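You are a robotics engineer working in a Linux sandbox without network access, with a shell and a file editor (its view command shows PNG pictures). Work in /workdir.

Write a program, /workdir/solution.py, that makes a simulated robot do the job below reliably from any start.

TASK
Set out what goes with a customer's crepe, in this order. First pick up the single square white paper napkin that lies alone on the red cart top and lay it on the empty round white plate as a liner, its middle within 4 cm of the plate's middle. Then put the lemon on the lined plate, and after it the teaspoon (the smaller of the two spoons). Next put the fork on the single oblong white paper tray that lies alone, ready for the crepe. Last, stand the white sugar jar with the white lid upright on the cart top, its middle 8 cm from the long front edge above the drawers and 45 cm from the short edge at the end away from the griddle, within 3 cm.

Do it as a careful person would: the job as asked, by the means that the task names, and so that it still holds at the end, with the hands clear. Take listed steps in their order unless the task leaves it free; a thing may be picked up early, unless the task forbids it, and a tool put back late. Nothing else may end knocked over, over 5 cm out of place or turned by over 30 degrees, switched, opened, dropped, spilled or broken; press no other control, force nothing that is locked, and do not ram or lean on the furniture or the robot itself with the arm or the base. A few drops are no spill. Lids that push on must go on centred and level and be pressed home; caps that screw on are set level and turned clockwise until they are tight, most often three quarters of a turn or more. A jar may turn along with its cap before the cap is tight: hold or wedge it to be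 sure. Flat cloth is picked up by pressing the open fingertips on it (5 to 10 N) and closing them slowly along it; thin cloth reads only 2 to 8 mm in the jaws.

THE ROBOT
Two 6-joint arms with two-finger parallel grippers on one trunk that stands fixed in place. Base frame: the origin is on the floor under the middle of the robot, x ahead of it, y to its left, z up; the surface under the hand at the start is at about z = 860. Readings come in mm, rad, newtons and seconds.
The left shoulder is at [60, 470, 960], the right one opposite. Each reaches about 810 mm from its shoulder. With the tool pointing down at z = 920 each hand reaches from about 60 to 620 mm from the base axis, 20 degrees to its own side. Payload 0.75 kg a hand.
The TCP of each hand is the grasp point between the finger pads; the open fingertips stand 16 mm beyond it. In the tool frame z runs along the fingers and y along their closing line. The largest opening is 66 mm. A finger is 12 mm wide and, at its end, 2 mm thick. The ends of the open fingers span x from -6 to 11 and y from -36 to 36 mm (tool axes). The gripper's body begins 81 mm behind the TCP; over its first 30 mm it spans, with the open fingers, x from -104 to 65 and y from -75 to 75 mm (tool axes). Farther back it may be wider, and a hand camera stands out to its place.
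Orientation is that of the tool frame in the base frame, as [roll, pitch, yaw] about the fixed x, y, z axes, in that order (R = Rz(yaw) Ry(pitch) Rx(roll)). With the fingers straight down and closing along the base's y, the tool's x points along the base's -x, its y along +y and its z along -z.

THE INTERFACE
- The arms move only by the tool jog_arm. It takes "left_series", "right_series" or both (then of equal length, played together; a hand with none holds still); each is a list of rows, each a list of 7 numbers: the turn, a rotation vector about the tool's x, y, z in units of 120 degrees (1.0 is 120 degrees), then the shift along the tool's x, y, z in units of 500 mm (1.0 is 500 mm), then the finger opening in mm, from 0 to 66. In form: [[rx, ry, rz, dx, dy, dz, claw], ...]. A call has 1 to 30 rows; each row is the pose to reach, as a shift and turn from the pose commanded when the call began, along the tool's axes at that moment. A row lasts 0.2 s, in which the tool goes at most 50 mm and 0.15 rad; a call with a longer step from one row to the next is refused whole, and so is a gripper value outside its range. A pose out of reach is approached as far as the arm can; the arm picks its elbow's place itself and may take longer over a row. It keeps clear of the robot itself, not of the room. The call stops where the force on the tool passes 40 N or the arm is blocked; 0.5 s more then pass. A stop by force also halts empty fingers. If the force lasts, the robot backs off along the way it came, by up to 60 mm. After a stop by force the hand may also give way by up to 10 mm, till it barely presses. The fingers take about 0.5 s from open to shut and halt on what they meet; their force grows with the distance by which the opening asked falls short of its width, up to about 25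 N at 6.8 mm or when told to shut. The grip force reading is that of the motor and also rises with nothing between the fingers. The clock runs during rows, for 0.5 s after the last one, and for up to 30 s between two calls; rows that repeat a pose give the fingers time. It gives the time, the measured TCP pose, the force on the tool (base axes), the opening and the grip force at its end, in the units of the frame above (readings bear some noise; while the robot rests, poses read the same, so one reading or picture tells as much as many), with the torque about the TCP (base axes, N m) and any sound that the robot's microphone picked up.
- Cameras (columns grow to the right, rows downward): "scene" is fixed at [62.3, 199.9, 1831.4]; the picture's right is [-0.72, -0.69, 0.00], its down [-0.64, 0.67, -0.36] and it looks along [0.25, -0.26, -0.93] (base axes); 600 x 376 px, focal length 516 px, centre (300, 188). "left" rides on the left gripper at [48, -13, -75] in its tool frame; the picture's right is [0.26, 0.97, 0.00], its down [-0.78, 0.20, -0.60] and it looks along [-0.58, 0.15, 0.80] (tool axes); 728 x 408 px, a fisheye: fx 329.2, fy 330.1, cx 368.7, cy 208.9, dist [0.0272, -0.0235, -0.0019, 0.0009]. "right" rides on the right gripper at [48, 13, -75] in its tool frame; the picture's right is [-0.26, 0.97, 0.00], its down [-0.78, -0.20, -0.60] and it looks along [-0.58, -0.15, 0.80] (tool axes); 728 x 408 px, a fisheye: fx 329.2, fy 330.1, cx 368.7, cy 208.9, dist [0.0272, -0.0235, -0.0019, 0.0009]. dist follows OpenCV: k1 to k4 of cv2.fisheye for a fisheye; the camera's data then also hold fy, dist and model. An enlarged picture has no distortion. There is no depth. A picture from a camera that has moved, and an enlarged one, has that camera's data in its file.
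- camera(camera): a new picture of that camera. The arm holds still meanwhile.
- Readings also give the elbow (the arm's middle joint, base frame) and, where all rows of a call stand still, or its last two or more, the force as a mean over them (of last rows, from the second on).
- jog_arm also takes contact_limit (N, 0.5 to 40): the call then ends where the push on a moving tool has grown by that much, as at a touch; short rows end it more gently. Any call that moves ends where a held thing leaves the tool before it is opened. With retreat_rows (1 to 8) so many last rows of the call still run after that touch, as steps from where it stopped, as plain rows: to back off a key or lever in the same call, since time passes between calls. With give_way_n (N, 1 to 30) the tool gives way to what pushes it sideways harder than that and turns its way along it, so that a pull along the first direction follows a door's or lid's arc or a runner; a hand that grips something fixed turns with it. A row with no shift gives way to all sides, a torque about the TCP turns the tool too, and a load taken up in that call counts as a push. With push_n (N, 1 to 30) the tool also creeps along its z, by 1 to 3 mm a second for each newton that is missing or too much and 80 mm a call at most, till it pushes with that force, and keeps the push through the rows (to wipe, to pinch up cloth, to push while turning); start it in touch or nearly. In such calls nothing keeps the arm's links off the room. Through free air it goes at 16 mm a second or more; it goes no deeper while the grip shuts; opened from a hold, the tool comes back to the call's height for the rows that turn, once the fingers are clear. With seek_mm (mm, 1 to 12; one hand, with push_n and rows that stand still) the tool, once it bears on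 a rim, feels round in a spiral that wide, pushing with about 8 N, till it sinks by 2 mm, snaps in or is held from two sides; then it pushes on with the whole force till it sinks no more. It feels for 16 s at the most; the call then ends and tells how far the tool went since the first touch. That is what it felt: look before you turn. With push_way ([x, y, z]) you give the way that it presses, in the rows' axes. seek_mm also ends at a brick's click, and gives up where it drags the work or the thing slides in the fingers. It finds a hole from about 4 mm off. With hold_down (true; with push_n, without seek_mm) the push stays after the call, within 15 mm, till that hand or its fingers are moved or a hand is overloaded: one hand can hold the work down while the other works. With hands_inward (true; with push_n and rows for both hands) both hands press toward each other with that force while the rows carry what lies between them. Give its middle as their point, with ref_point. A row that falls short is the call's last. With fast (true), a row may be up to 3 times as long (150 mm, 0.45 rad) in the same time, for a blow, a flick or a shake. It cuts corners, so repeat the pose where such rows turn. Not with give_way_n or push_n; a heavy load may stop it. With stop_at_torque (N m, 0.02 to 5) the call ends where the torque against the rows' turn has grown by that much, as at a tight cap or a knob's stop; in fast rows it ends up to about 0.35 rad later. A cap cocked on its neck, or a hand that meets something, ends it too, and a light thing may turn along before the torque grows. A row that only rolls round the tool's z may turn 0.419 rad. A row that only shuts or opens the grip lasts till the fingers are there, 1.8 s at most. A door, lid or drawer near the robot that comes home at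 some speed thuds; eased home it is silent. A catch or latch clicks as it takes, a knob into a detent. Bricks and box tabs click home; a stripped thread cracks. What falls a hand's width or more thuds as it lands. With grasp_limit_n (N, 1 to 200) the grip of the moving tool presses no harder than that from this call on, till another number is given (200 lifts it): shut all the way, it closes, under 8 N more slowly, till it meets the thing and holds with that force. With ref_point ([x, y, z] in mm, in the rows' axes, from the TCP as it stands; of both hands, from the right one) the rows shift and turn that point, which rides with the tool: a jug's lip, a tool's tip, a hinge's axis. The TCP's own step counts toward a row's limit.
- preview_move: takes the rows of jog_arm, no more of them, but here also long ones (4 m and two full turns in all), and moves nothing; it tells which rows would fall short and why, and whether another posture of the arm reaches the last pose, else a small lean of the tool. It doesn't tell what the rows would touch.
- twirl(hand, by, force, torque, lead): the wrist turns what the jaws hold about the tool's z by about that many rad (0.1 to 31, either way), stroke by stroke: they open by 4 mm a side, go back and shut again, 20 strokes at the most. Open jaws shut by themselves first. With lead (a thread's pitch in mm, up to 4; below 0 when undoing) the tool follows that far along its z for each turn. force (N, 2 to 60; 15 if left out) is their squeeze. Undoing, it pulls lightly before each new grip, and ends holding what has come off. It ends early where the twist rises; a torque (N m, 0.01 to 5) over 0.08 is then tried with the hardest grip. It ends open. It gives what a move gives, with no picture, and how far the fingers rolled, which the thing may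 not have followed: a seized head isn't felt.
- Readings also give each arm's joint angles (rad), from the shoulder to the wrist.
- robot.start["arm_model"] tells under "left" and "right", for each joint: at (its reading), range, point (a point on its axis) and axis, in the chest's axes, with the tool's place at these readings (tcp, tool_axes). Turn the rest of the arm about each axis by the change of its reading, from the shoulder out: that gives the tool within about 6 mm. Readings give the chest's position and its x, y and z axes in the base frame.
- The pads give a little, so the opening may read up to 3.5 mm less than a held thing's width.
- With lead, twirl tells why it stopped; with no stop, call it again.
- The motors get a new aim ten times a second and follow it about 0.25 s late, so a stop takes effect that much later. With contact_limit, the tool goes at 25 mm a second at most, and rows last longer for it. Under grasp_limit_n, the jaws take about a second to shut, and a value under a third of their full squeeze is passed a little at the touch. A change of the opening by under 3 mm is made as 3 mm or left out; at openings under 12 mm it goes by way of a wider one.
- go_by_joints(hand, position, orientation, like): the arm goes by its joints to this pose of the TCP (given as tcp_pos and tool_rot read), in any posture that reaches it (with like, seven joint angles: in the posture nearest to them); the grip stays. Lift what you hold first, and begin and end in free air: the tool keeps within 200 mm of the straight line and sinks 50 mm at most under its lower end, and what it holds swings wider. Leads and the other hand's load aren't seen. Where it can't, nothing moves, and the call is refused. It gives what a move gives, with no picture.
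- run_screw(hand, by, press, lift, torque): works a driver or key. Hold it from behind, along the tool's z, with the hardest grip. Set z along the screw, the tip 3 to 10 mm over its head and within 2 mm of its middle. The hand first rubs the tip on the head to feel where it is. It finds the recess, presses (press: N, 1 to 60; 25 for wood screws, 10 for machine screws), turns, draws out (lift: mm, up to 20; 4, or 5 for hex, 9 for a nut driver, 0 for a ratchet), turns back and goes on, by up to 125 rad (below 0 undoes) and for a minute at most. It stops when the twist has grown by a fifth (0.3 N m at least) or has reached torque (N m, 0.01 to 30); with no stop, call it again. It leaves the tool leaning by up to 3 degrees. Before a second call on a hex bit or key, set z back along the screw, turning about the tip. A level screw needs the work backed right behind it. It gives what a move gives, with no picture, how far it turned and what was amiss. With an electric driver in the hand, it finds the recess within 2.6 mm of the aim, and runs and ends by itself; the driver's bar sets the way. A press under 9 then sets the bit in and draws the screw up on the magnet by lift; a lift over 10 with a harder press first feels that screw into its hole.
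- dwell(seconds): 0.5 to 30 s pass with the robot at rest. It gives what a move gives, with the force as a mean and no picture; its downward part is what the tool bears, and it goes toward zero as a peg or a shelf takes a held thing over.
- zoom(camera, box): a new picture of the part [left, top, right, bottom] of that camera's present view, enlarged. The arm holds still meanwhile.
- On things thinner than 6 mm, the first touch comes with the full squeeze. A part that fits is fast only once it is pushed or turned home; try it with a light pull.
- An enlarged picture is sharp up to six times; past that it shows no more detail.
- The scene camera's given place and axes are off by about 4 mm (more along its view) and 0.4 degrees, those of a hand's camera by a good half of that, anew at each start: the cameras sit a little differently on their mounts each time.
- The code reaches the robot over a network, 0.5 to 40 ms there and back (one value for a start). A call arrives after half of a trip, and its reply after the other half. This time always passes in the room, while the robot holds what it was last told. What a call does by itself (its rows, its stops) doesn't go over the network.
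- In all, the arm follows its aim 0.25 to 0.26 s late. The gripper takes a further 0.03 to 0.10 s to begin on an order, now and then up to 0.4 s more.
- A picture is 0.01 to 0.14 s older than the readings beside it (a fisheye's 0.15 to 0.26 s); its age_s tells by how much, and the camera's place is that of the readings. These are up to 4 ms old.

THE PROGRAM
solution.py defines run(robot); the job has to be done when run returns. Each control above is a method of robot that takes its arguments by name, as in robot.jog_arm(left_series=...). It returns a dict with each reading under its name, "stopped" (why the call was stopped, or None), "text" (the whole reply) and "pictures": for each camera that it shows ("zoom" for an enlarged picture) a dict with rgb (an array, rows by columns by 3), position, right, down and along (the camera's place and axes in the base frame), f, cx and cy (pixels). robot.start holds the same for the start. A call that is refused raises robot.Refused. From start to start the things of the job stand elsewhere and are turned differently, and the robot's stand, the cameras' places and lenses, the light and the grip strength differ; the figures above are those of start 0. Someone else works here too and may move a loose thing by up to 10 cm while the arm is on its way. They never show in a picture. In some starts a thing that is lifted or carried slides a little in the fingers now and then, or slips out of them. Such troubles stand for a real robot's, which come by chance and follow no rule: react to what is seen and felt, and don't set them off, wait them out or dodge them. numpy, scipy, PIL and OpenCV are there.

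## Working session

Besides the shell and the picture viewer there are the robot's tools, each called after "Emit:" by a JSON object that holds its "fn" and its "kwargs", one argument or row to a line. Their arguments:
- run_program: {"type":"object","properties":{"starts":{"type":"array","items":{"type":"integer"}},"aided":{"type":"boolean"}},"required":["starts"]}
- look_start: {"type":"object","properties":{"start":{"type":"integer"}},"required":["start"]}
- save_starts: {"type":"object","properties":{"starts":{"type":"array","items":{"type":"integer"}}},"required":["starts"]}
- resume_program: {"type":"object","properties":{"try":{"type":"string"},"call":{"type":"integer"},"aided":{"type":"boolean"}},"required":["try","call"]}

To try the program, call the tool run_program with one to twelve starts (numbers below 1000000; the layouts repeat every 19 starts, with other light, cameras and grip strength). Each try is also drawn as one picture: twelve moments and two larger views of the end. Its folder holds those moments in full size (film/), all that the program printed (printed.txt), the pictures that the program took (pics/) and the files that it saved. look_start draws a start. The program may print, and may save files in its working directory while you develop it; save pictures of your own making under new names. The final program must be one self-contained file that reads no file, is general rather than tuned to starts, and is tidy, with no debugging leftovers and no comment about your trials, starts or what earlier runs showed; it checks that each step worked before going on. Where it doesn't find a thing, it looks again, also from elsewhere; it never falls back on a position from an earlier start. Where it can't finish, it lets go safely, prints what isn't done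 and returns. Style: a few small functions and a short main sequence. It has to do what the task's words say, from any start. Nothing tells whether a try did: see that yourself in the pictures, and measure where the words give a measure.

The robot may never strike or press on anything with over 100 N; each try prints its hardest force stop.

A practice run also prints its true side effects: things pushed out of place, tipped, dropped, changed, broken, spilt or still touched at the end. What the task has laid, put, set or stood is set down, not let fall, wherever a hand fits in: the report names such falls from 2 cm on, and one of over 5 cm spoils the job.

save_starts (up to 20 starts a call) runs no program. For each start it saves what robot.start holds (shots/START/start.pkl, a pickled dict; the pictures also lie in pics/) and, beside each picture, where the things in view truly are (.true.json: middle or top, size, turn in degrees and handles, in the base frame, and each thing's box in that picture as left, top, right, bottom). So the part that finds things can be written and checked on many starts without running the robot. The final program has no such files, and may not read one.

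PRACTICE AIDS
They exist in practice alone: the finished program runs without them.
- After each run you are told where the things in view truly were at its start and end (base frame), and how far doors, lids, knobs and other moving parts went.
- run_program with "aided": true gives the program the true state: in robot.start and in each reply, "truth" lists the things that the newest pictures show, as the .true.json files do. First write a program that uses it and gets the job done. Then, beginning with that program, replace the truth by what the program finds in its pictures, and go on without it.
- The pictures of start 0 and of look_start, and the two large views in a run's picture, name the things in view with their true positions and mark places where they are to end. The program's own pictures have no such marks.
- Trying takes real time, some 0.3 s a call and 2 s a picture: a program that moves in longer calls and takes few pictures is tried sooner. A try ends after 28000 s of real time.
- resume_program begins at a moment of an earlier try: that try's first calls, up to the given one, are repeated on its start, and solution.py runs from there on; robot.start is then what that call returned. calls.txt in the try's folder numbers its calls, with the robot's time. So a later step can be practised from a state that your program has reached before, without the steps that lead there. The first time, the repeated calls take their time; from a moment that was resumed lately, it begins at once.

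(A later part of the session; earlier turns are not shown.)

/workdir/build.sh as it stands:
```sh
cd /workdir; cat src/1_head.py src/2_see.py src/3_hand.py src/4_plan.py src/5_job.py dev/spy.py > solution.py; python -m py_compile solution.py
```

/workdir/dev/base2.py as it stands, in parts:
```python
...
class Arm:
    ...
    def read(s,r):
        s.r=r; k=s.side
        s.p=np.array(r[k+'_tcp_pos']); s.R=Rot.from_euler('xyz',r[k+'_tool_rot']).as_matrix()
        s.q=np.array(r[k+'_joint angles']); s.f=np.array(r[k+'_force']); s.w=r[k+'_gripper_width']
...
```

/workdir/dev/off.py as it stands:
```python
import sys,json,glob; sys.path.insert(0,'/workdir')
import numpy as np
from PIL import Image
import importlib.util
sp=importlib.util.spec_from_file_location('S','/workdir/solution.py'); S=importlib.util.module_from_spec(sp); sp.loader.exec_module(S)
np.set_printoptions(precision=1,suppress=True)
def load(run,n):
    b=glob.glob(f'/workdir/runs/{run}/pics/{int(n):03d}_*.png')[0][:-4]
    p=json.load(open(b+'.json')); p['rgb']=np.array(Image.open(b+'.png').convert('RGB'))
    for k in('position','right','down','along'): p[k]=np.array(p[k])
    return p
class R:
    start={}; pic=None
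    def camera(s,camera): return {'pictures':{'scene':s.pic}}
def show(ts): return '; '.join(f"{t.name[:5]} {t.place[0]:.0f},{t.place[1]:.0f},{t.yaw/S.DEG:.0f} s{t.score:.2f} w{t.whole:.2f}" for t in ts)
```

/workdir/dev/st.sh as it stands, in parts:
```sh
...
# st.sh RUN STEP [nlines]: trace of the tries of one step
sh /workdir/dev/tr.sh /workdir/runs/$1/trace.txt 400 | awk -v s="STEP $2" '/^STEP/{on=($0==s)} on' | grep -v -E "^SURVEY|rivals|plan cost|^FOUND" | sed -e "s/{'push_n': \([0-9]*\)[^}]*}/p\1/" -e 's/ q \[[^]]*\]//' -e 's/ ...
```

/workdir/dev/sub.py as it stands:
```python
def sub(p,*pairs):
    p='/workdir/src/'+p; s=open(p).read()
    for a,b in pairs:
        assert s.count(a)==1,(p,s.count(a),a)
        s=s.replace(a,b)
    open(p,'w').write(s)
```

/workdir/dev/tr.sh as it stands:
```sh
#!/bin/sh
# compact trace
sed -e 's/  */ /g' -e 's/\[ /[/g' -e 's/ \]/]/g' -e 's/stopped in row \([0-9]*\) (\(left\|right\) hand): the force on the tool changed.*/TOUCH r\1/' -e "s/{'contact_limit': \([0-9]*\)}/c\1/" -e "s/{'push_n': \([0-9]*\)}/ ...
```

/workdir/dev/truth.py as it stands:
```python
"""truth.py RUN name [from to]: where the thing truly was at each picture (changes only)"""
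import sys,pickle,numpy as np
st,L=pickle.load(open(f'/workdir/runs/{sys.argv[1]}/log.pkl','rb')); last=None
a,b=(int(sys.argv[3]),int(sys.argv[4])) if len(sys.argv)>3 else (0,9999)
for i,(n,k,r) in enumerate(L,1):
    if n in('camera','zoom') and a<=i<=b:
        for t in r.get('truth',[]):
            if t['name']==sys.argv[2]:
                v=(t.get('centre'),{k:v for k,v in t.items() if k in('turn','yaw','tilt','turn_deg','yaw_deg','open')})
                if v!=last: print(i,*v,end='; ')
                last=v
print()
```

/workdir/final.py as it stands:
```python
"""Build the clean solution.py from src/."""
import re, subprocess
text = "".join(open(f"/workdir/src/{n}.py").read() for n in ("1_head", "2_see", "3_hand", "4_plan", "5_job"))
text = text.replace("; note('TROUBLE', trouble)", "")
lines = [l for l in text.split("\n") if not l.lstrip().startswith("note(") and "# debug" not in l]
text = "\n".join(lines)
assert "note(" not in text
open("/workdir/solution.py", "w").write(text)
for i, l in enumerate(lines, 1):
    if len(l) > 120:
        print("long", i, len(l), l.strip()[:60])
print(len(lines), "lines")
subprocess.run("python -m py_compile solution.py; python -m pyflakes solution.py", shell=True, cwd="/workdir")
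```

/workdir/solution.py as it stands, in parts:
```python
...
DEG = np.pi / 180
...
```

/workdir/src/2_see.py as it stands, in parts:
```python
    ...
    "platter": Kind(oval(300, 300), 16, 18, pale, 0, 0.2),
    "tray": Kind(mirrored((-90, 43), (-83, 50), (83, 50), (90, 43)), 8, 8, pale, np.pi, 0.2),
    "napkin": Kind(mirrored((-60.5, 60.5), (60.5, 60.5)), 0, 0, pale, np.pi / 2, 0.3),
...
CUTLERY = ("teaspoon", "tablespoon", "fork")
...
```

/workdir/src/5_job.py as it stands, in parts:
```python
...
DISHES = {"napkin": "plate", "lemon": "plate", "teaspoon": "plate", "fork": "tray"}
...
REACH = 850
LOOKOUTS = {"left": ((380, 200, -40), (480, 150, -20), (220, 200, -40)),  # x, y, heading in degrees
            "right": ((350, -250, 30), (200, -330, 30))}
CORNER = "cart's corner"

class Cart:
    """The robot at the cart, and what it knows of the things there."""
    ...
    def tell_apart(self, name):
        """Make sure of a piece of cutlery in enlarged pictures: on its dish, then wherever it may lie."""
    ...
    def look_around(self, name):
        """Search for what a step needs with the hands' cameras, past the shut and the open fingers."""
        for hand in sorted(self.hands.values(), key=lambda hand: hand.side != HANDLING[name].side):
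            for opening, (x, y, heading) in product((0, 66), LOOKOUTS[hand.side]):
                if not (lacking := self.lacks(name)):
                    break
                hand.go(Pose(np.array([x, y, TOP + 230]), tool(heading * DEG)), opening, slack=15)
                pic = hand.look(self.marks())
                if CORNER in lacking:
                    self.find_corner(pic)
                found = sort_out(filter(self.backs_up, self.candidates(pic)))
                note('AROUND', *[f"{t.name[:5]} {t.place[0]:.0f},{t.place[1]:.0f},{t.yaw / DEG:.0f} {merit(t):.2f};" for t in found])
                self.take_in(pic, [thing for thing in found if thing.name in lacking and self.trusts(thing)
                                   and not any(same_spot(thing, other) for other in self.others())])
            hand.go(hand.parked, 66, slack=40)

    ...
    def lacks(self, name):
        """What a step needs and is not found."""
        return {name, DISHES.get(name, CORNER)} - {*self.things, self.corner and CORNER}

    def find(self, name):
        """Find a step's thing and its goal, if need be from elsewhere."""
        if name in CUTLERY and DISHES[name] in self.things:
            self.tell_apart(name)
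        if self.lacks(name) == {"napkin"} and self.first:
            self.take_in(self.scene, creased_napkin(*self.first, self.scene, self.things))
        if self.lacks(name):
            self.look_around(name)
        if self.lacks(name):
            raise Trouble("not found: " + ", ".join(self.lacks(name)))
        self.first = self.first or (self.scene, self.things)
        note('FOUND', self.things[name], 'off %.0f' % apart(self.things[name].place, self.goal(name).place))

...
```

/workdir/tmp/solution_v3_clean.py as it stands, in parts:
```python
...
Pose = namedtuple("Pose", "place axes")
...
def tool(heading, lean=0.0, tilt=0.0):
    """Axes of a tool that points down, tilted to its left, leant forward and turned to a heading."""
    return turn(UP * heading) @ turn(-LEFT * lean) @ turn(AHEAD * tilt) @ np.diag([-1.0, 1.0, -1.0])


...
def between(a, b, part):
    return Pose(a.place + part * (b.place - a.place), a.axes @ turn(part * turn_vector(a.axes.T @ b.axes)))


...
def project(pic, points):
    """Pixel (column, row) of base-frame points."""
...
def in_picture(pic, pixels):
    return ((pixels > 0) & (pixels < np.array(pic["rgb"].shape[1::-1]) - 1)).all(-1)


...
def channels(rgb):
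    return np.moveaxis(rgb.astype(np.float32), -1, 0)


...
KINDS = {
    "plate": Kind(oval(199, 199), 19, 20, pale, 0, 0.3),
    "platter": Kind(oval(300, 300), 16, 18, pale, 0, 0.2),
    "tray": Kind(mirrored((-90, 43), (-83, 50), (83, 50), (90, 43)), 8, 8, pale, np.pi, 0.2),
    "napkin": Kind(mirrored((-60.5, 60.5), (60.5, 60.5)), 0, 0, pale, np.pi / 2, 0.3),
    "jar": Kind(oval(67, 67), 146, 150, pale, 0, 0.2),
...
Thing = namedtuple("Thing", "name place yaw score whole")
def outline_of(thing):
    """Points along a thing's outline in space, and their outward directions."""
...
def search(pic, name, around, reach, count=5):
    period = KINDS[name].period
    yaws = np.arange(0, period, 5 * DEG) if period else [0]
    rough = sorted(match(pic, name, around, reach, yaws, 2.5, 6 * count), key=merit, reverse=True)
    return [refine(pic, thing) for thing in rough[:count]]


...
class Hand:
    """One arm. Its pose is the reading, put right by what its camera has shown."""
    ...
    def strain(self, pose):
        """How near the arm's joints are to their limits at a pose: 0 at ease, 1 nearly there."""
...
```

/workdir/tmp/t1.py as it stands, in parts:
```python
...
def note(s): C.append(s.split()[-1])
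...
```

View /workdir/tmp/a.png

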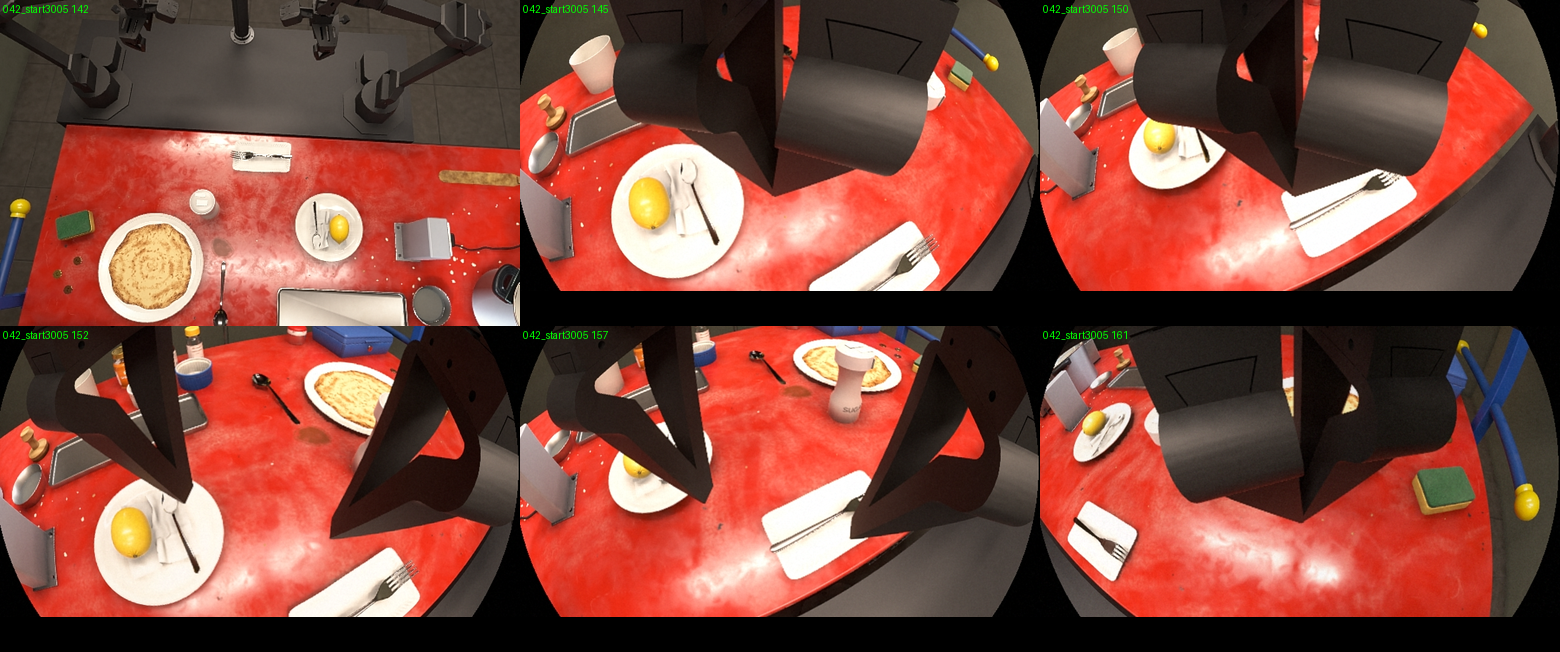

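```bash
cd /workdir && ls shots | wc -l; cat > dev/margin.py <<'EOF'
import sys,pickle; sys.path.insert(0,'/workdir/dev')
from off import *
from multiprocessing import Pool
import os,cv2
cv2.setNumThreads(1)
def one(f):
    b=f[:-4]; p=json.load(open(b+'.json')); p['rgb']=np.array(Image.open(f).convert('RGB'))
    for k in('position','right','down','along'): p[k]=np.array(p[k])
    return f,{n:[tuple(t) for t in S.search(p,n,*S.WORK_AREA)] for n in('plate','tray')}
fs=[]
for d in sorted(glob.glob('/workdir/runs/02[0-6]*')+glob.glob('/workdir/runs/029*')+glob.glob('/workdir/runs/03[03]*')+glob.glob('/workdir/runs/042*')):
    sc=sorted(glob.glob(d+'/pics/*_scene.png'))
    if len(sc)>5: fs+=[sc[1],sc[-2]]
with Pool(2) as P: out=P.map(one,fs)
pickle.dump(out,open('/workdir/tmp/margin.pkl','wb')); print(len(out))
EOF
time python dev/margin.py; python - <<'EOF'
import pickle,numpy as np
out=pickle.load(open('/workdir/tmp/margin.pkl','rb'))
T=[];F=[];P=[];PF=[]
for f,c in out:
    pl=max(c['plate'],key=lambda t:t[4]); P.append((pl[4],pl[3],f[14:27])); PF+=[(t[4],t[3],f[14:27]) for t in c['plate'] if np.linalg.norm(t[1]-pl[1])>60]
    exp=pl[1][:2]-[210,210]
    tr=[t for t in c['tray'] if np.linalg.norm(t[1][:2]-exp)<30]
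    T.append((tr[0][4],tr[0][3],f[14:27]) if tr else (-9,-9,f[14:40]))
    F+=[(t[4],t[3],f[14:27],t[1][:2].round()-pl[1][:2].round()) for t in c['tray'] if np.linalg.norm(t[1][:2]-exp)>=30]
fm=lambda L:'; '.join('%.2f %.2f %s'%x[:3]+(' '+str(x[3]) if len(x)>3 else '') for x in L)
print('tray low',fm(sorted(T)[:14])); print('tray false',fm(sorted(F,key=lambda x:-x[0])[:14])); print('false by score',fm(sorted(F,key=lambda x:-x[1])[:6])); print('plate low',fm(sorted(P)[:6])); print('plate false',fm(sorted(PF)[::-1][:6]))
EOF
```

```text
140
154
tray low -9.00 -9.00 026_start218/pics/257_scen; -9.00 -9.00 026_start219/pics/305_scen; -9.00 -9.00 029_start218/pics/216_scen; -9.00 -9.00 030_start1000/pics/226_sce; -0.01 0.24 026_start212/; 0.20 0.58 042_start3005; 0.24 0.62 042_start3005; 0.28 0.54 024_start208/; 0.28 0.50 024_start208/; 0.31 0.63 021_start18/p; 0.31 0.64 021_start18/p; 0.40 0.66 030_start1008; 0.42 0.61 030_start1008; 0.43 0.53 026_start213/
tray false 0.84 0.76 030_start1000 [-256. -209.]; 0.67 0.68 026_start212/ [-238. -196.]; 0.64 0.58 026_start219/ [-264. -204.]; 0.58 0.61 029_start218/ [-250. -204.]; 0.48 0.61 026_start218/ [-246. -195.]; 0.28 0.55 025_start214/ [ 40. 280.]; 0.28 0.56 025_start214/ [ 36. 284.]; 0.27 0.50 024_start209/ [ 32. 290.]; 0.27 0.50 024_start209/ [ 31. 290.]; 0.22 0.35 030_start1007 [ 20. 292.]; 0.21 0.35 030_start1007 [ 20. 292.]; 0.15 0.42 021_start115/ [  91. -427.]; 0.14 0.27 024_start209/ [215. 238.]; 0.14 0.25 024_start202/ [  90. -416.]
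false by score 0.84 0.76 030_start1000 [-256. -209.]; 0.67 0.68 026_start212/ [-238. -196.]; 0.58 0.61 029_start218/ [-250. -204.]; 0.48 0.61 026_start218/ [-246. -195.]; 0.64 0.58 026_start219/ [-264. -204.]; 0.28 0.56 025_start214/ [ 36. 284.]
plate low 0.33 0.69 023_start100/; 0.33 0.66 023_start100/; 0.41 0.58 029_start218/; 0.42 0.59 026_start218/; 0.43 0.64 026_start218/; 0.43 0.64 029_start218/
plate false 0.21 0.16 033_start2009; 0.20 0.16 033_start2009; 0.19 0.22 030_start1000; 0.19 0.22 030_start1000; 0.19 0.18 042_start3003; 0.18 0.22 030_start1004
real	2m2.982s
user	3m51.416s
sys	0m2.099s
```

```bash
cd /workdir && cat > dev/lookouts.py <<'EOF'
import sys; sys.path.insert(0,'/workdir/dev')
from off import *
import cv2
from itertools import product
def mask(run,n):
    p=load(run,n); r,g,b=S.channels(p['rgb']); dark=((r<125)&(r-g<45))|(r<70)
    dark=cv2.morphologyEx(np.uint8(dark),cv2.MORPH_OPEN,np.ones((7,7)))
    k,lab=cv2.connectedComponents(dark); keep=np.zeros_like(dark)
    for i in range(1,k):
        m=lab==i
        if m[-1].any() and m.sum()>300 or m[0,0] or m[0,-1]: keep|=m
    return p,cv2.dilate(keep,np.ones((7,7)))>0
cams={'left':(np.array([48,-13,-75.]),np.array([[.26,.97,0],[-.78,.2,-.6],[-.58,.15,.8]])),'right':(np.array([48,13,-75.]),np.array([[-.26,.97,0],[-.78,-.2,-.6],[-.58,-.15,.8]]))}
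pl,ml=mask('042_start3005',145); _,mo=mask('042_start3005',152); pr,mr=mask('042_start3005',161)
M={('left',0):ml,('left',66):mo,('right',0):ml[:,::-1],('right',66):mo[:,::-1]}
def sees(side,op,look,thing):
    x,y,h=look; A=S.tool(h*S.DEG); o,ax=cams[side]; a=ax@A.T
    p=dict(pl,position=np.array([x,y,S.TOP+230])+A@o,right=a[0],down=a[1],along=a[2])
    pts,out=S.outline_of(thing); px=S.project(p,pts+12*out)
    if not S.in_picture(p,px).all(): return False
    return not M[side,op][px[:,1].astype(int),px[:,0].astype(int)].any() and np.linalg.norm(thing.place-p['position'])<560
things=[S.Thing(n,np.array([x+dx,y+dy,S.TOP+S.KINDS[n].height]),yaw,1,1) for n,x,y,yaw in(('tray',270,0,np.pi/2),('plate',480,210,0),('napkin',290,230,0)) for dx in(0,50) for dy in(0,50,100)]
def row(side,look): return np.array([any(sees(side,op,look,t) for op in (0,66)) for t in things])
class Rb: start={}
if __name__=='__main__':
    for side in S.LOOKOUTS:
        for l in S.LOOKOUTS[side]: print(side,l,''.join('#' if v else '.' for v in row(side,l)))
    h=S.Hand(Rb,'left'); res=[]
    for l in product(range(180,501,20),range(-20,361,20),range(-80,21,10)):
        pose=S.Pose(np.array([l[0],l[1],S.TOP+230.]),S.tool(l[2]*S.DEG))
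        if h.strain(pose)>0.3: continue
        r=np.array([sees('left',0,l,t) for t in things]); res.append((r[:6].sum(),r.sum(),l,''.join('#' if v else '.' for v in r)))
    for x in sorted(res,reverse=True)[:25]: print(x)
EOF
python dev/lookouts.py
```

```text
left (380, 200, -40) ...#..............
left (480, 150, -20) ..................
left (220, 200, -40) ............#....#
right (350, -250, 30) ...#..............
right (200, -330, 30) ..#..#............
(np.int64(5), np.int64(5), (500, 360, -70), '##.###............')
(np.int64(5), np.int64(5), (500, 340, -70), '##.###............')
(np.int64(5), np.int64(5), (460, 360, -60), '##.###............')
(np.int64(4), np.int64(4), (480, 360, -60), '#..###............')
(np.int64(4), np.int64(4), (460, 340, -60), '#..###............')
(np.int64(4), np.int64(4), (460, 320, -60), '#..###............')
(np.int64(4), np.int64(4), (420, 360, -50), '#..###............')
(np.int64(4), np.int64(4), (400, 360, -50), '####..............')
(np.int64(4), np.int64(4), (360, 360, -40), '####..............')
(np.int64(4), np.int64(4), (360, 340, -40), '####..............')
(np.int64(3), np.int64(7), (300, 80, -10), '...###........####')
(np.int64(3), np.int64(6), (300, 100, -10), '...###.........###')
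(np.int64(3), np.int64(5), (300, 180, -20), '...###..........##')
(np.int64(3), np.int64(5), (300, 160, -20), '...###..........##')
(np.int64(3), np.int64(5), (300, 140, -10), '...###..........##')
(np.int64(3), np.int64(5), (300, 140, -20), '...###..........##')
(np.int64(3), np.int64(5), (300, 120, -10), '...###..........##')
(np.int64(3), np.int64(4), (300, 220, -20), '...###...........#')
(np.int64(3), np.int64(4), (300, 200, -20), '...###...........#')
(np.int64(3), np.int64(4), (300, 160, -10), '...###...........#')
(np.int64(3), np.int64(4), (240, 180, -10), '###...........#...')
(np.int64(3), np.int64(3), (480, 360, -70), '###...............')
(np.int64(3), np.int64(3), (480, 340, -60), '...###............')
(np.int64(3), np.int64(3), (480, 340, -70), '###...............')
(np.int64(3), np.int64(3), (460, 360, -70), '###...............')
```

```bash
cd /workdir && cat > dev/lookouts2.py <<'EOF'
import sys; sys.path.insert(0,'/workdir/dev')
from lookouts import *
rng=np.random.default_rng(0)
things=[]
for n,x,y,yaw in(('tray',270,0,np.pi/2),('plate',480,210,0),('napkin',290,230,0),('teaspoon',590,0,None),('fork',370,0,np.pi/2)):
    for dx in(0,50):
        for dy in(0,50,100):
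            for j in range(3):
                things.append(S.Thing(n,np.array([x+dx,y+dy,S.TOP+S.KINDS[n].height])+(j>0)*np.r_[rng.uniform(-50,50,2),0],rng.uniform(0,6.3) if yaw is None else yaw,1,1))
P=[];I=[]
for i,t in enumerate(things):
    pts,out=S.outline_of(t); P.append((pts+8*out)[::2]); I+=[i]*len(P[-1])
P=np.concatenate(P); I=np.array(I); C=np.array([t.place for t in things])
def vis(side,look,lean,z):
    x,y,h=look; A=S.tool(h*S.DEG,lean*S.DEG); o,ax=cams[side]; a=ax@A.T
    p=dict(pl,position=np.array([x,y,S.TOP+z])+A@o,right=a[0],down=a[1],along=a[2])
    px=S.project(p,P); ok=S.in_picture(p,px); q=np.clip(px,0,[727,407]).astype(int); r=np.zeros(len(things),bool)
    for op in(0,66): r|=np.bincount(I,~ok|M[side,op][q[:,1],q[:,0]],len(things))==0
    return r&(np.linalg.norm(C-p['position'],axis=1)<540)
fmt=lambda r:' '.join('%2d'%v for v in r.reshape(5,-1).sum(1))
tot=np.zeros(len(things),int)
for side in S.LOOKOUTS:
    for l in S.LOOKOUTS[side]: r=vis(side,l,0,230); tot+=r; print(side,l,fmt(r))
print('now',fmt(tot>0),'of 18')
for lean,z in((0,230),(15,230),(25,230),(25,270),(35,250)):
    opts=[]
    for side,ys,hs in(('left',range(0,421,30),range(-80,21,10)),('right',range(-390,-29,30),range(-10,81,10))):
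        h=S.Hand(Rb,side)
        for l in product(range(150,521,30),ys,hs):
            pose=S.Pose(np.array([l[0],l[1],S.TOP+z+0.]),S.tool(l[2]*S.DEG,lean*S.DEG))
            if max(h.strain(pose),h.strain(S.between(h.parked,pose,.5)))<0.35: opts.append((side,l,vis(side,l,lean,z)))
    tot=np.zeros(len(things)); pick=[]
    for side in('left','left','left','right','right'):
        s,l,r=max((o for o in opts if o[0]==side),key=lambda o:(o[2]*0.3**tot).sum()); tot+=r; pick.append(l)
    print(lean,z,pick,'once',fmt(tot>0),'twice',fmt(tot>1))
EOF
python dev/lookouts2.py
```

```text
left (380, 200, -40)  2  1  0 18 10
left (480, 150, -20)  0  1  0  8  2
left (220, 200, -40)  1  0  8  6 15
right (350, -250, 30)  4  0  0  2 12
right (200, -330, 30)  0  0  0  0  0
now  4  1  8 18 18 of 18
0 230 [(270, 360, -80), (300, 90, -10), (150, 360, -20), (360, -180, 70), (360, -150, 40)] once 18 17 18 18 18 twice 12  3 15 18 16
15 230 [(270, 30, 0), (210, 330, -80), (360, 60, -20), (270, -30, 40), (240, -90, 80)] once 18 18 18 18 18 twice 13  9 14 15 18
25 230 [(150, 300, -10), (300, 120, -20), (150, 300, -20), (390, -30, 70), (240, -150, 80)] once 17 18 18 18 18 twice 15 16 16 17 18
25 270 [(150, 120, -40), (330, 60, -10), (150, 90, -10), (330, -30, 60), (150, -210, 70)] once 18 18 18 18 18 twice 14 16 15 17 18
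35 250 [(150, 270, -60), (240, 30, 10), (300, 60, 20), (150, -90, 50), (360, -30, 80)] once 18 18 18 18 18 twice  9 17 18 18 18
```

```bash
cd /workdir && python - <<'EOF'
src=open('dev/lookouts2.py').read().split("for lean,z in")[0]
exec(src)
opts=[]
for lean in (15,25):
  for side,ys,hs in(('left',range(60,391,30),range(-80,21,10)),('right',range(-330,-89,30),range(-10,81,10))):
    h=S.Hand(Rb,side)
    for l in product(range(180,421,30),ys,hs):
        pose=S.Pose(np.array([l[0],l[1],S.TOP+230.]),S.tool(l[2]*S.DEG,lean*S.DEG))
        if max(h.strain(pose),h.strain(S.between(h.parked,pose,.5)))<0.35: opts.append((side,(*l,lean),vis(side,l,lean,230)))
tot=tot*1.
for side in('left','left','right'):
    s,l,r=max((o for o in opts if o[0]==side),key=lambda o:(o[2]*0.3**tot).sum()); tot+=r
    print(s,l,fmt(r),'once',fmt(tot>0),'twice',fmt(tot>1))
EOF
```

```text
left (380, 200, -40)  2  1  0 18 10
left (480, 150, -20)  0  1  0  8  2
left (220, 200, -40)  1  0  8  6 15
right (350, -250, 30)  4  0  0  2 12
right (200, -330, 30)  0  0  0  0  0
now  4  1  8 18 18 of 18
left (180, 330, -80, 25) 15 16  5  0  4 once 18 17 11 18 18 twice  3  1  2 13 13
left (180, 240, -10, 15)  9 12 14  0  2 once 18 18 17 18 18 twice 11 12  8 13 13
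right (360, -90, 40, 15)  0  0  6 18 14 once 18 18 18 18 18 twice 11 12 10 18 18
```

```bash
cd /workdir && python - <<'EOF'
import sys; sys.path.insert(0,'/workdir/dev')
from sub import sub
sub('2_see.py',('8, 8, pale, np.pi, 0.2)','8, 8, pale, np.pi, 0.33)'))
sub('5_job.py',
('''LOOKOUTS = {"left": ((380, 200, -40), (480, 150, -20), (220, 200, -40)),  # x, y, heading in degrees
            "right": ((350, -250, 30), (200, -330, 30))}
''','''LOOKOUTS = {  # x, y, and heading and lean in degrees
    "left": ((180, 330, -80, 25), (180, 240, -10, 15), (380, 200, -40, 0), (480, 150, -20, 0), (220, 200, -40, 0)),
    "right": ((350, -250, 30, 0), (200, -330, 30, 0)),
}
'''),
('for opening, (x, y, heading) in product','for opening, (x, y, heading, lean) in product'),
('tool(heading * DEG)), opening, slack=15)','tool(heading * DEG, lean * DEG)), opening, slack=15)'),
('''        if name in CUTLERY and DISHES[name] in self.things:
            self.tell_apart(name)
''','''        if DISHES.get(name) in self.lacks(name):
            self.look_around(name)
        if name in CUTLERY and DISHES[name] in self.things:
            self.tell_apart(name)
'''))
EOF
cat > dev/fault3.py <<'EOF'

_survey = Cart.survey
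def survey(self):
    _survey(self)
    self.n = getattr(self, "n", 0) + 1
    k = int(self.robot.start["left_tcp_pos"][0] * 10) % 3
    gone = ["tray"] + (["plate"] if k == 1 and self.n in (1, 3) else []) + (["napkin"] if k == 2 and self.n == 1 else [])
    note("HIDE", k, gone)
    for name in gone: self.things.pop(name, None)
Cart.survey = survey
EOF
python final.py 2>&1 | head -3; sh build.sh; cat dev/fault3.py >> solution.py
```

```text
python3.13: No module named pyflakes
990 lines
```

Emit:
{"fn": "run_program", "kwargs": {
  "starts": [3000,3002,3005,3006,3009],
  "aided": true
}}

```text
start 3000: the program ran to its end; ended at 337 s after 184 calls; force stops 0; side effects: none; picture: runs/043_start3000/film.png
truly, at the start (base frame, mm): paper napkin middle [340.0, 330.0, 860.0], its own corners [[278.0, 388.0, 860.0], [282.0, 267.0, 860.0], [403.0, 272.0, 860.0], [398.0, 392.0, 860.0]], 100% lying open; side plate middle [530.0, 310.0, 870.0], turned -90.0 degrees; lemon middle [500.0, 85.0, 888.0], turned 159.0 degrees; teaspoon middle [649.0, 110.0, 867.0], turned 176.0 degrees; fork middle [420.0, 100.0, 871.0], turned -90.0 degrees; paper tray middle [320.0, 100.0, 864.0], turned 0.0 degrees; sugar jar middle [500.0, -50.0, 928.0], turned -90.0 degrees; cart front strip top [370.0, 590.0, 860.0], turned -90.0 degrees; white sugar lid middle [500.0, -50.0, 994.0], turned -90.0 degrees; crepe griddle plug middle [560.0, 593.0, 978.0], turned 180.0 degrees
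truly, at the end (base frame, mm): paper napkin middle [533.0, 307.0, 870.0], its own corners [[475.0, 357.0, 870.0], [476.0, 254.0, 872.0], [588.0, 248.0, 877.0], [581.0, 357.0, 867.0]], 90% lying open; side plate middle [530.0, 310.0, 870.0], turned -90.0 degrees; lemon middle [534.0, 340.0, 895.0], turned 179.0 degrees; teaspoon middle [541.0, 276.0, 875.0], turned -164.0 degrees; fork middle [324.0, 99.0, 874.0], turned -88.0 degrees; paper tray middle [320.0, 100.0, 864.0], turned 0.0 degrees; sugar jar middle [331.0, -103.0, 928.0], turned -90.0 degrees; cart front strip top [370.0, 590.0, 860.0], turned -90.0 degrees; white sugar lid middle [331.0, -103.0, 994.0], turned -90.0 degrees
truly, parts that move: cart locker drawer slides from 0 (shut) to 475 (open) mm: 0 at the start, 0 to 0 on the way, 0 at the end
the teaspoon is not where it was

start 3002: the program ran to its end; ended at 444 s after 197 calls; force stops 0; side effects: none; picture: runs/043_start3002/film.png
truly, at the start (base frame, mm): paper napkin middle [290.0, 230.0, 860.0], its own corners [[227.0, 288.0, 860.0], [232.0, 167.0, 860.0], [353.0, 172.0, 860.0], [348.0, 293.0, 860.0]], 100% lying open; side plate middle [480.0, 210.0, 870.0], turned -90.0 degrees; lemon middle [432.0, -5.0, 888.0], turned -95.0 degrees; teaspoon middle [554.0, 20.0, 867.0], turned -67.0 degrees; fork middle [370.0, 0.0, 871.0], turned -90.0 degrees; paper tray middle [270.0, 0.0, 864.0], turned 0.0 degrees; sugar jar middle [450.0, -150.0, 928.0], turned -90.0 degrees; cart front strip top [320.0, 490.0, 860.0], turned -90.0 degrees; white sugar lid middle [450.0, -150.0, 994.0], turned -90.0 degrees
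truly, at the end (base frame, mm): paper napkin middle [465.0, 208.0, 870.0], its own corners [[419.0, 260.0, 872.0], [407.0, 160.0, 876.0], [524.0, 154.0, 870.0], [518.0, 258.0, 871.0]], 85% lying open; side plate middle [480.0, 210.0, 870.0], turned -90.0 degrees; lemon middle [482.0, 240.0, 895.0], turned -6.0 degrees; teaspoon middle [475.0, 163.0, 878.0], turned -14.0 degrees; fork middle [271.0, 0.0, 874.0], turned -89.0 degrees; paper tray middle [271.0, 2.0, 864.0], turned 1.0 degrees; sugar jar middle [274.0, -197.0, 928.0], turned -91.0 degrees; cart front strip top [320.0, 490.0, 860.0], turned -90.0 degrees; white sugar lid middle [274.0, -197.0, 994.0], turned -91.0 degrees
truly, parts that move: top cart chest drawer slides from 0 (shut) to 475 (open) mm: 0 at the start, 0 to 0 on the way, 0 at the end; cart locker drawer slides from 0 (shut) to 475 (open) mm: 0 at the start, 0 to 0 on the way, 0 at the end

start 3005: the program ran to its end; ended at 323 s after 166 calls; force stops 0; side effects: none; picture: runs/043_start3005/film.png
truly, at the start (base frame, mm): paper napkin middle [290.0, 330.0, 860.0], its own corners [[228.0, 388.0, 860.0], [232.0, 267.0, 860.0], [353.0, 272.0, 860.0], [348.0, 393.0, 860.0]], 100% lying open; side plate middle [480.0, 310.0, 870.0], turned -90.0 degrees; lemon middle [442.0, 84.0, 888.0], turned 93.0 degrees; teaspoon middle [601.0, 92.0, 867.0], turned -10.0 degrees; fork middle [370.0, 100.0, 871.0], turned -90.0 degrees; paper tray middle [270.0, 100.0, 864.0], turned 0.0 degrees; sugar jar middle [450.0, -50.0, 928.0], turned -90.0 degrees; cart front strip top [320.0, 590.0, 860.0], turned -90.0 degrees; white sugar lid middle [450.0, -50.0, 994.0], turned -90.0 degrees; crepe griddle plug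 middle [510.0, 593.0, 978.0], turned 180.0 degrees; crepe middle [620.0, -200.0, 866.0], its own corners [[534.0, -114.0, 866.0], [533.0, -287.0, 866.0], [707.0, -287.0, 866.0], [695.0, -99.0, 866.0]], 100% lying open; crepe platter middle [620.0, -200.0, 869.0], turned -90.0 degrees
truly, at the end (base frame, mm): paper napkin middle [482.0, 309.0, 870.0], its own corners [[426.0, 358.0, 867.0], [423.0, 264.0, 870.0], [537.0, 251.0, 873.0], [530.0, 357.0, 880.0]], 82% lying open; side plate middle [480.0, 310.0, 870.0], turned -90.0 degrees; lemon middle [482.0, 336.0, 895.0], turned -177.0 degrees; teaspoon middle [490.0, 276.0, 876.0], turned 25.0 degrees; fork middle [269.0, 97.0, 874.0], turned -89.0 degrees; paper tray middle [270.0, 100.0, 864.0], turned 0.0 degrees; sugar jar middle [282.0, -98.0, 928.0], turned -90.0 degrees; cart front strip top [320.0, 590.0, 860.0], turned -90.0 degrees; white sugar lid middle [282.0, -98.0, 994.0], turned -90.0 degrees
truly, parts that move: top cart chest drawer slides from 0 (shut) to 475 (open) mm: 0 at the start, 0 to 0 on the way, 0 at the end; cart locker drawer slides from 0 (shut) to 475 (open) mm: 0 at the start, 0 to 0 on the way, 0 at the end

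start 3006: the program ran to its end; ended at 581 s after 267 calls; force stops 0; side effects: none; picture: runs/043_start3006/film.png
truly, at the start (base frame, mm): paper napkin middle [290.0, 330.0, 860.0], its own corners [[227.0, 388.0, 860.0], [232.0, 267.0, 860.0], [353.0, 272.0, 860.0], [348.0, 393.0, 860.0]], 100% lying open; side plate middle [480.0, 310.0, 870.0], turned -90.0 degrees; lemon middle [440.0, 50.0, 888.0], turned -85.0 degrees; teaspoon middle [538.0, 70.0, 867.0], turned -117.0 degrees; fork middle [370.0, 100.0, 871.0], turned -90.0 degrees; paper tray middle [270.0, 100.0, 864.0], turned 0.0 degrees; sugar jar middle [450.0, -50.0, 928.0], turned -90.0 degrees; cart front strip top [320.0, 590.0, 860.0], turned -90.0 degrees; sponge middle [520.0, -440.0, 876.0]; coin middle [620.0, -420.0, 861.0], turned -10.0 degrees; coin middle [660.0, -470.0, 861.0], turned -50.0 degrees; coin middle [700.0, -430.0, 861.0], turned -90.0 degrees; crepe middle [620.0, -200.0, 866.0], its own corners [[534.0, -114.0, 866.0], [533.0, -287.0, 866.0], [707.0, -287.0, 866.0], [695.0, -99.0, 866.0]], 100% lying open; crepe platter middle [620.0, -200.0, 869.0], turned -90.0 degrees; white sugar lid middle [450.0, -50.0, 994.0], turned -90.0 degrees; crepe griddle plug middle [510.0, 593.0, 978.0], turned -180.0 degrees
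truly, at the end (base frame, mm): paper napkin middle [481.0, 315.0, 870.0], its own corners [[423.0, 359.0, 872.0], [417.0, 276.0, 869.0], [536.0, 259.0, 871.0], [533.0, 358.0, 869.0]], 82% lying open; side plate middle [480.0, 310.0, 870.0], turned -90.0 degrees; lemon middle [498.0, 341.0, 895.0], turned -2.0 degrees; teaspoon middle [453.0, 288.0, 875.0], turned -61.0 degrees; fork middle [272.0, 96.0, 874.0], turned -88.0 degrees; paper tray middle [271.0, 101.0, 864.0], turned 1.0 degrees; sugar jar middle [403.0, 92.0, 928.0], turned -89.0 degrees; cart front strip top [320.0, 590.0, 860.0], turned -90.0 degrees; white sugar lid middle [403.0, 92.0, 994.0], turned -89.0 degrees
truly, parts that move: cart locker drawer slides from 0 (shut) to 475 (open) mm: 0 at the start, 0 to 0 on the way, 0 at the end
the teaspoon is not where it was
the fork is not where it was
the jar is not where it was
the fingers do not hold the jar
the jar is not where it was
the fingers do not hold the jar
the jar is not where it was
the fingers do not hold the jar
the jar does not get to its place; not done: jar

start 3009: the program ran to its end; ended at 342 s after 167 calls; force stops 0; side effects: none; picture: runs/043_start3009/film.png
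truly, at the start (base frame, mm): paper napkin middle [290.0, 280.0, 860.0], its own corners [[227.0, 338.0, 860.0], [232.0, 217.0, 860.0], [353.0, 222.0, 860.0], [348.0, 343.0, 860.0]], 100% lying open; side plate middle [480.0, 260.0, 870.0], turned -90.0 degrees; lemon middle [450.0, 50.0, 888.0], turned -90.0 degrees; teaspoon middle [552.0, 34.0, 867.0], turned -83.0 degrees; fork middle [370.0, 50.0, 871.0], turned -90.0 degrees; paper tray middle [270.0, 50.0, 864.0], turned 0.0 degrees; sugar jar middle [450.0, -100.0, 928.0], turned -90.0 degrees; cart front strip top [320.0, 540.0, 860.0], turned -90.0 degrees; white sugar lid middle [450.0, -100.0, 994.0], turned -90.0 degrees; steel ladle tray middle [715.0, 297.0, 868.0], turned -89.0 degrees; crepe middle [620.0, -250.0, 866.0], its own corners [[534.0, -164.0, 866.0], [533.0, -337.0, 866.0], [707.0, -337.0, 866.0], [695.0, -149.0, 866.0]], 100% lying open; crepe platter middle [620.0, -250.0, 869.0], turned -90.0 degrees; oil dish middle [680.0, 540.0, 875.0], turned -90.0 degrees
truly, at the end (base frame, mm): paper napkin middle [485.0, 254.0, 869.0], its own corners [[423.0, 299.0, 869.0], [440.0, 200.0, 870.0], [549.0, 215.0, 878.0], [530.0, 306.0, 866.0]], 84% lying open; side plate middle [480.0, 260.0, 870.0], turned -90.0 degrees; lemon middle [482.0, 285.0, 895.0], turned 0.0 degrees; teaspoon middle [481.0, 223.0, 876.0], turned 9.0 degrees; fork middle [270.0, 51.0, 874.0], turned -88.0 degrees; paper tray middle [270.0, 50.0, 864.0], turned 0.0 degrees; sugar jar middle [272.0, -129.0, 928.0], turned -89.0 degrees; cart front strip top [320.0, 540.0, 860.0], turned -90.0 degrees; white sugar lid middle [272.0, -129.0, 994.0], turned -89.0 degrees
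truly, parts that move: top cart chest drawer slides from 0 (shut) to 475 (open) mm: 0 at the start, 0 to 0 on the way, 0 at the end; cart locker drawer slides from 0 (shut) to 475 (open) mm: 0 at the start, 0 to 0 on the way, 0 at the end
```

```bash
cd /workdir && for d in runs/043*; do echo $d; grep -h -E "^HIDE|^AROUND|^STEP|TROUBLE" $d/trace.txt | sed -E 's/(platt|table|jar|lemon|teasp) [^;]*;//g; s/  +/ /g' | cut -c1-120 | uniq | tr '\n' '|' | sed "s/HIDE . \['tray'\]|//g"; echo; done
```

```text
runs/043_start3000
STEP napkin|STEP lemon|STEP teaspoon|TROUBLE the teaspoon is not where it was|STEP teaspoon|AROUND plate 528,294,0 0.86; |AROUND tray 319,84,91 0.90; |STEP fork|AROUND plate 528,292,0 0.89; |AROUND tray 318,82,91 0.78; fork 318,92,269 0.45;|STEP jar|
runs/043_start3002
HIDE 2 ['tray', 'napkin']|AROUND plate 482,210,0 0.91; napki 292,232,2 0.85;|STEP napkin|STEP lemon|STEP teaspoon|AROUND plate 482,210,0 0.98;|AROUND tray 274,0,91 0.81; |STEP fork|AROUND plate 482,210,0 0.92;|AROUND tray 278,4,92 0.76; |AROUND plate 482,210,0 0.33; |AROUND plate 616,-279,0 0.31; |AROUND|AROUND plate 482,210,0 0.96; tray 275,4,92 0.80;|AROUND plate 482,211,0 0.87; tray 276,2,92 0.87; fork 653,174,269 0.44;|AROUND plate 482,210,0 0.69; tray 276,2,92 0.44; |AROUND |AROUND fork 684,-85,356 0.50;|AROUND plate 486,208,0 0.35; tray 276,2,92 0.72;|AROUND|AROUND tray 278,4,92 0.78; fork 685,-92,5 0.46;|AROUND fork 686,-92,6 0.53;|STEP jar|
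runs/043_start3005
HIDE 2 ['tray', 'napkin']|AROUND plate 482,306,0 0.95; |AROUND tray 272,94,91 0.97; napki 291,324,2 0.96; |STEP napkin|STEP lemon|STEP teaspoon|AROUND plate 482,306,0 0.92;|AROUND tray 272,92,91 0.97; fork 364,107,272 0.46;|STEP fork|AROUND plate 482,306,0 0.93;|AROUND tray 272,94,91 0.88; fork 269,91,271 0.47;|STEP jar|
runs/043_start3006
HIDE 1 ['tray', 'plate']|AROUND |AROUND napki 290,340,2 0.95; |AROUND fork 360,115,270 0.57;|AROUND |AROUND napki 288,340,2 0.34;|AROUND plate 478,320,0 0.91; |STEP napkin|STEP lemon|HIDE 1 ['tray', 'plate']|AROUND|AROUND plate 482,325,0 0.94; fork 379,112,273 0.59;|STEP teaspoon|TROUBLE the teaspoon is not where it was|STEP teaspoon|AROUND plate 480,320,0 0.87; fork 749,281,274 0.49;|AROUND tray 279,106,93 0.76; |STEP fork|TROUBLE the fork is not where it was|AROUND plate 480,321,0 0.84; |AROUND tray 282,102,94 0.79;|STEP fork|AROUND plate 480,321,0 0.80; fork 280,108,275 0.45;|AROUND tray 288,101,96 0.73; fork 286,101,275 0.41;|AROUND plate 482,319,0 0.52; tray 284,101,92 0.58; |STEP jar|TROUBLE the jar is not where it was|STEP jar|TROUBLE the fingers do not hold the jar|STEP jar|TROUBLE the jar is not where it was|STEP jar|TROUBLE the fingers do not hold the jar|STEP jar|TROUBLE the jar is not where it was|STEP jar|TROUBLE the fingers do not hold the jar|
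runs/043_start3009
HIDE 2 ['tray', 'napkin']|AROUND plate 488,261,0 1.00; |AROUND tray 288,56,91 0.70; napki 308,286,2 0.53; |STEP napkin|STEP lemon|STEP teaspoon|AROUND plate 488,262,0 1.00; fork 663,222,273 0.44;|AROUND tray 289,56,91 0.94; |STEP fork|AROUND plate 488,261,0 1.00; fork 660,222,273 0.45;|AROUND tray 290,56,91 0.93;|AROUND plate 494,262,0 0.42; tray 290,54,92 0.67; fork 288,49,272 0.70;|STEP jar|
```

```bash
cd /workdir && python dev/truth.py 043_start3006 "sugar jar"; sh dev/tr.sh runs/043_start3006/trace.txt 900 | awk '/^STEP jar/{on=1} on' | grep -v -E "rivals|bare|short edge" | sed -e 's/ q \[[^]]*\]//' -e 's/; the commanded.*//' -E -e 's/(plate|platt|table|lemon|teasp|tray|fork|napki) [^;]*;//g' | cut -c1-170 | head -64
```

```text
7 [450.0, -50.0, 928.0] {'yaw': -90.0, 'tilt': 0}; 209 [448.0, -43.0, 928.0] {'yaw': -90.0, 'tilt': 0}; 217 [432.0, -2.0, 928.0] {'yaw': -105.0, 'tilt': 0}; 234 [431.0, 6.0, 928.0] {'yaw': -103.0, 'tilt': 0}; 242 [421.0, 46.0, 928.0] {'yaw': -93.0, 'tilt': 0}; 259 [420.0, 52.0, 928.0] {'yaw': -92.0, 'tilt': 0}; 267 [403.0, 92.0, 928.0] {'yaw': -89.0, 'tilt': 0}; 
STEP jar
 plan cost 0.00
193 442.3 r [359.6 -217.4 1060.2] F [-12. -2.4 -3.4] w 65.6 0.0 
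 high err [28.6 8.9 -10.2] [-2.5 -1.2 9.]
195 444.8 r [448.1 -146.9 970.] F [-12.9 -4.2 3.3] w 65.6 0.1 
 closer jar [431.9 -48. 1006.] [-19.6 -4. 0.] 0 0.41 0.78 err [27.7 9.2 -6.3] [0.8 -2.8 9.8]
TROUBLE the jar is not where it was
197 446.1 r [453.4 -163.3 971.5] F [-11.2 -2.1 2.4] w 65.6 0.1 
198 447.4 r [469.3 -220.6 977.8] F [-11.5 -0.8 0.4] w 65.6 0.0 
199 449.7 r [397.8 -267.7 1050.7] F [2.6 -0.5 -6.5] w 65.6 0.0 
200 452.3 r [7.5 -242.5 1117.2] F [1.9 -7.4 -8.3] w 65.6 0.0 
SURVEY   jar 452,-44,0 0.78;     [206. -530.2 860.]
HIDE 1 ['tray']
FOUND Thing(name='jar', place=array([451.5, -44. , 1006.]), yaw=0, score=np.float32(0.80332524), whole=0.7798688411712646) off 173
STEP jar
 plan cost 0.00
202 462.8 r [358.1 -216.9 1058.2] F [-11.7 -3.5 -4.1] w 65.6 0.1 
 high err [27.9 8.3 -9.1] [-3.2 -2. 9.5]
204 465.5 r [450.9 -146.3 968.7] F [-11.7 -3.4 3.5] w 65.6 0.0 
 closer jar [433.9 -47.8 1006.] [-17.6 -3.8 0.] 0 0.27 0.78 err [27.4 9.5 -4.9] [0.4 -3.4 10.]
206 467.1 r [438.8 -112.8 962.1] F [-6.9 -3.8 1.7] w 65.6 0.0 
 closer jar [433.8 -47.1 1006.] [-17.7 -3.1 0.] 0 0.43 0.78 err [27.1 9.5 -4.3] [0.5 -3.3 10.3]
208 468.4 r [435.4 -94.3 961.3] F [-7.3 -6.1 3.9] w 65.6 0.1 
 closer jar [435.2 -46.7 1006.] [-16.3 -2.7 0.] 0 0.50 0.78 err [26.6 9.5 -3.8] [0.3 -3.2 10.7]
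210 470.2 r [411.1 -54.5 955.4] F [3.1 -0.2 5.] w 65.6 0.0 
211 472.2 r [410.6 -54.1 953.6] F [-1.6 -1.2 2.6] w 0.0 26.0 
 grasp off [2. 2.1 1.6]
TROUBLE the fingers do not hold the jar
212 474.5 r [410.3 -54.2 953.2] F [-1.5 -0.7 4.] w 66.0 0.1 
213 475.7 r [416.2 -71. 948.9] F [6.9 4.7 -1.6] w 66.0 0.0 
214 477.0 r [431. -127.5 952.4] F [12. 6.8 -7.9] w 66.0 0.0 
215 479.1 r [346.1 -204.5 1059.9] F [1. 0.4 -7.8] w 66.0 0.0 
216 481.5 r [9.7 -242.4 1121.7] F [3.9 -7.8 -9.] w 66.0 0.1 
SURVEY   jar 434,4,0 0.93;     [206. -530.2 860.]
HIDE 1 ['tray']
FOUND Thing(name='jar', place=array([434., 4., 1006.]), yaw=0, score=np.float32(0.83854425), whole=0.9322846531867981) off 173
STEP jar
 plan cost 0.00
218 492.7 r [336.2 -189.7 1056.5] F [-9.9 -5.1 -4.9] w 66.0 0.1 
 high err [27.2 8.2 -7.] [-3.3 -2.3 9.8]
220 495.4 r [433.2 -98.6 970.3] F [-11.7 -5.2 3.7] w 66.0 0.1 
 closer jar [413.9 -0.2 1006.] [-20.1 -4.2 0.] 0 0.34 0.93 err [26.3 9.2 -1.3] [0.4 -3.4 10.5]
TROUBLE the jar is not where it was
222 496.6 r [439.6 -114.3 971.2] F [3.9 3. 2.1] w 66.0 0.1 
223 498.0 r [456. -172. 969.4] F [9.2 3.5 -4.2] w 66.0 0.1 
224 500.4 r [374.6 -236. 1057.9] F [1.9 1. -7.1] w 66.0 0.1 
225 502.9 r [9.6 -242.3 1117.9] F [3.1 -7.3 -9.1] w 66.0 0.0 
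SURVEY   jar 434,4,0 0.94;     [206. -530.2 860.]
HIDE 1 ['tray']
FOUND Thing(name='jar', place=array([434., 4., 1006.]), yaw=0, score=np.float32(0.8395699), whole=0.9363126754760742) off 173
STEP jar
 plan cost 0.00
227 513.4 r [335.1 -190.2 1057.4] F [-10.9 -4.8 -3.] w 66.0 0.1 
 high err [26.8 7.6 -5.1] [-3.5 -2.5 9.7]
229 516.0 r [435.4 -98.3 969.5] F [-11.2 -5.9 4.2] w 66.0 0.1 
 closer jar [409.6 -1.3 1006.] [-24.4 -5.3 0.] 0 0.27 0.94 err [25.8 8.5 0.4] [0.2 -3.4 10.5]
231 517.7 r [422.1 -63.8 962.5] F [-9.9 -6.9 3.1] w 66.0 0.1 
 closer jar [415.3 0.8 1006.] [-18.7 -3.2 0.] 0 0.47 0.94 err [25.2 9.6 0.7] [-0.1 -3.9 11.1]
233 519.0 r [420.2 -45.7 961.4] F [-11.2 -7.8 3.4] w 66.0 0.1 
 closer jar [415.8 0.9 1006.] [-18.2 -3.1 0.] 0 0.44 0.94 err [25. 10.1 1.3] [-0. -4. 11.3]
235 520.8 r [409.8 -6.2 951.9] F [-9.9 -8.5 3.] w 66.0 0.0 
236 523.5 r [409.9 -5.3 951.2] F [-4.5 -4.2 2.8] w 0.0 25.6 
 grasp off [0.9 0.8 -0.8]
TROUBLE the fingers do not hold the jar
```

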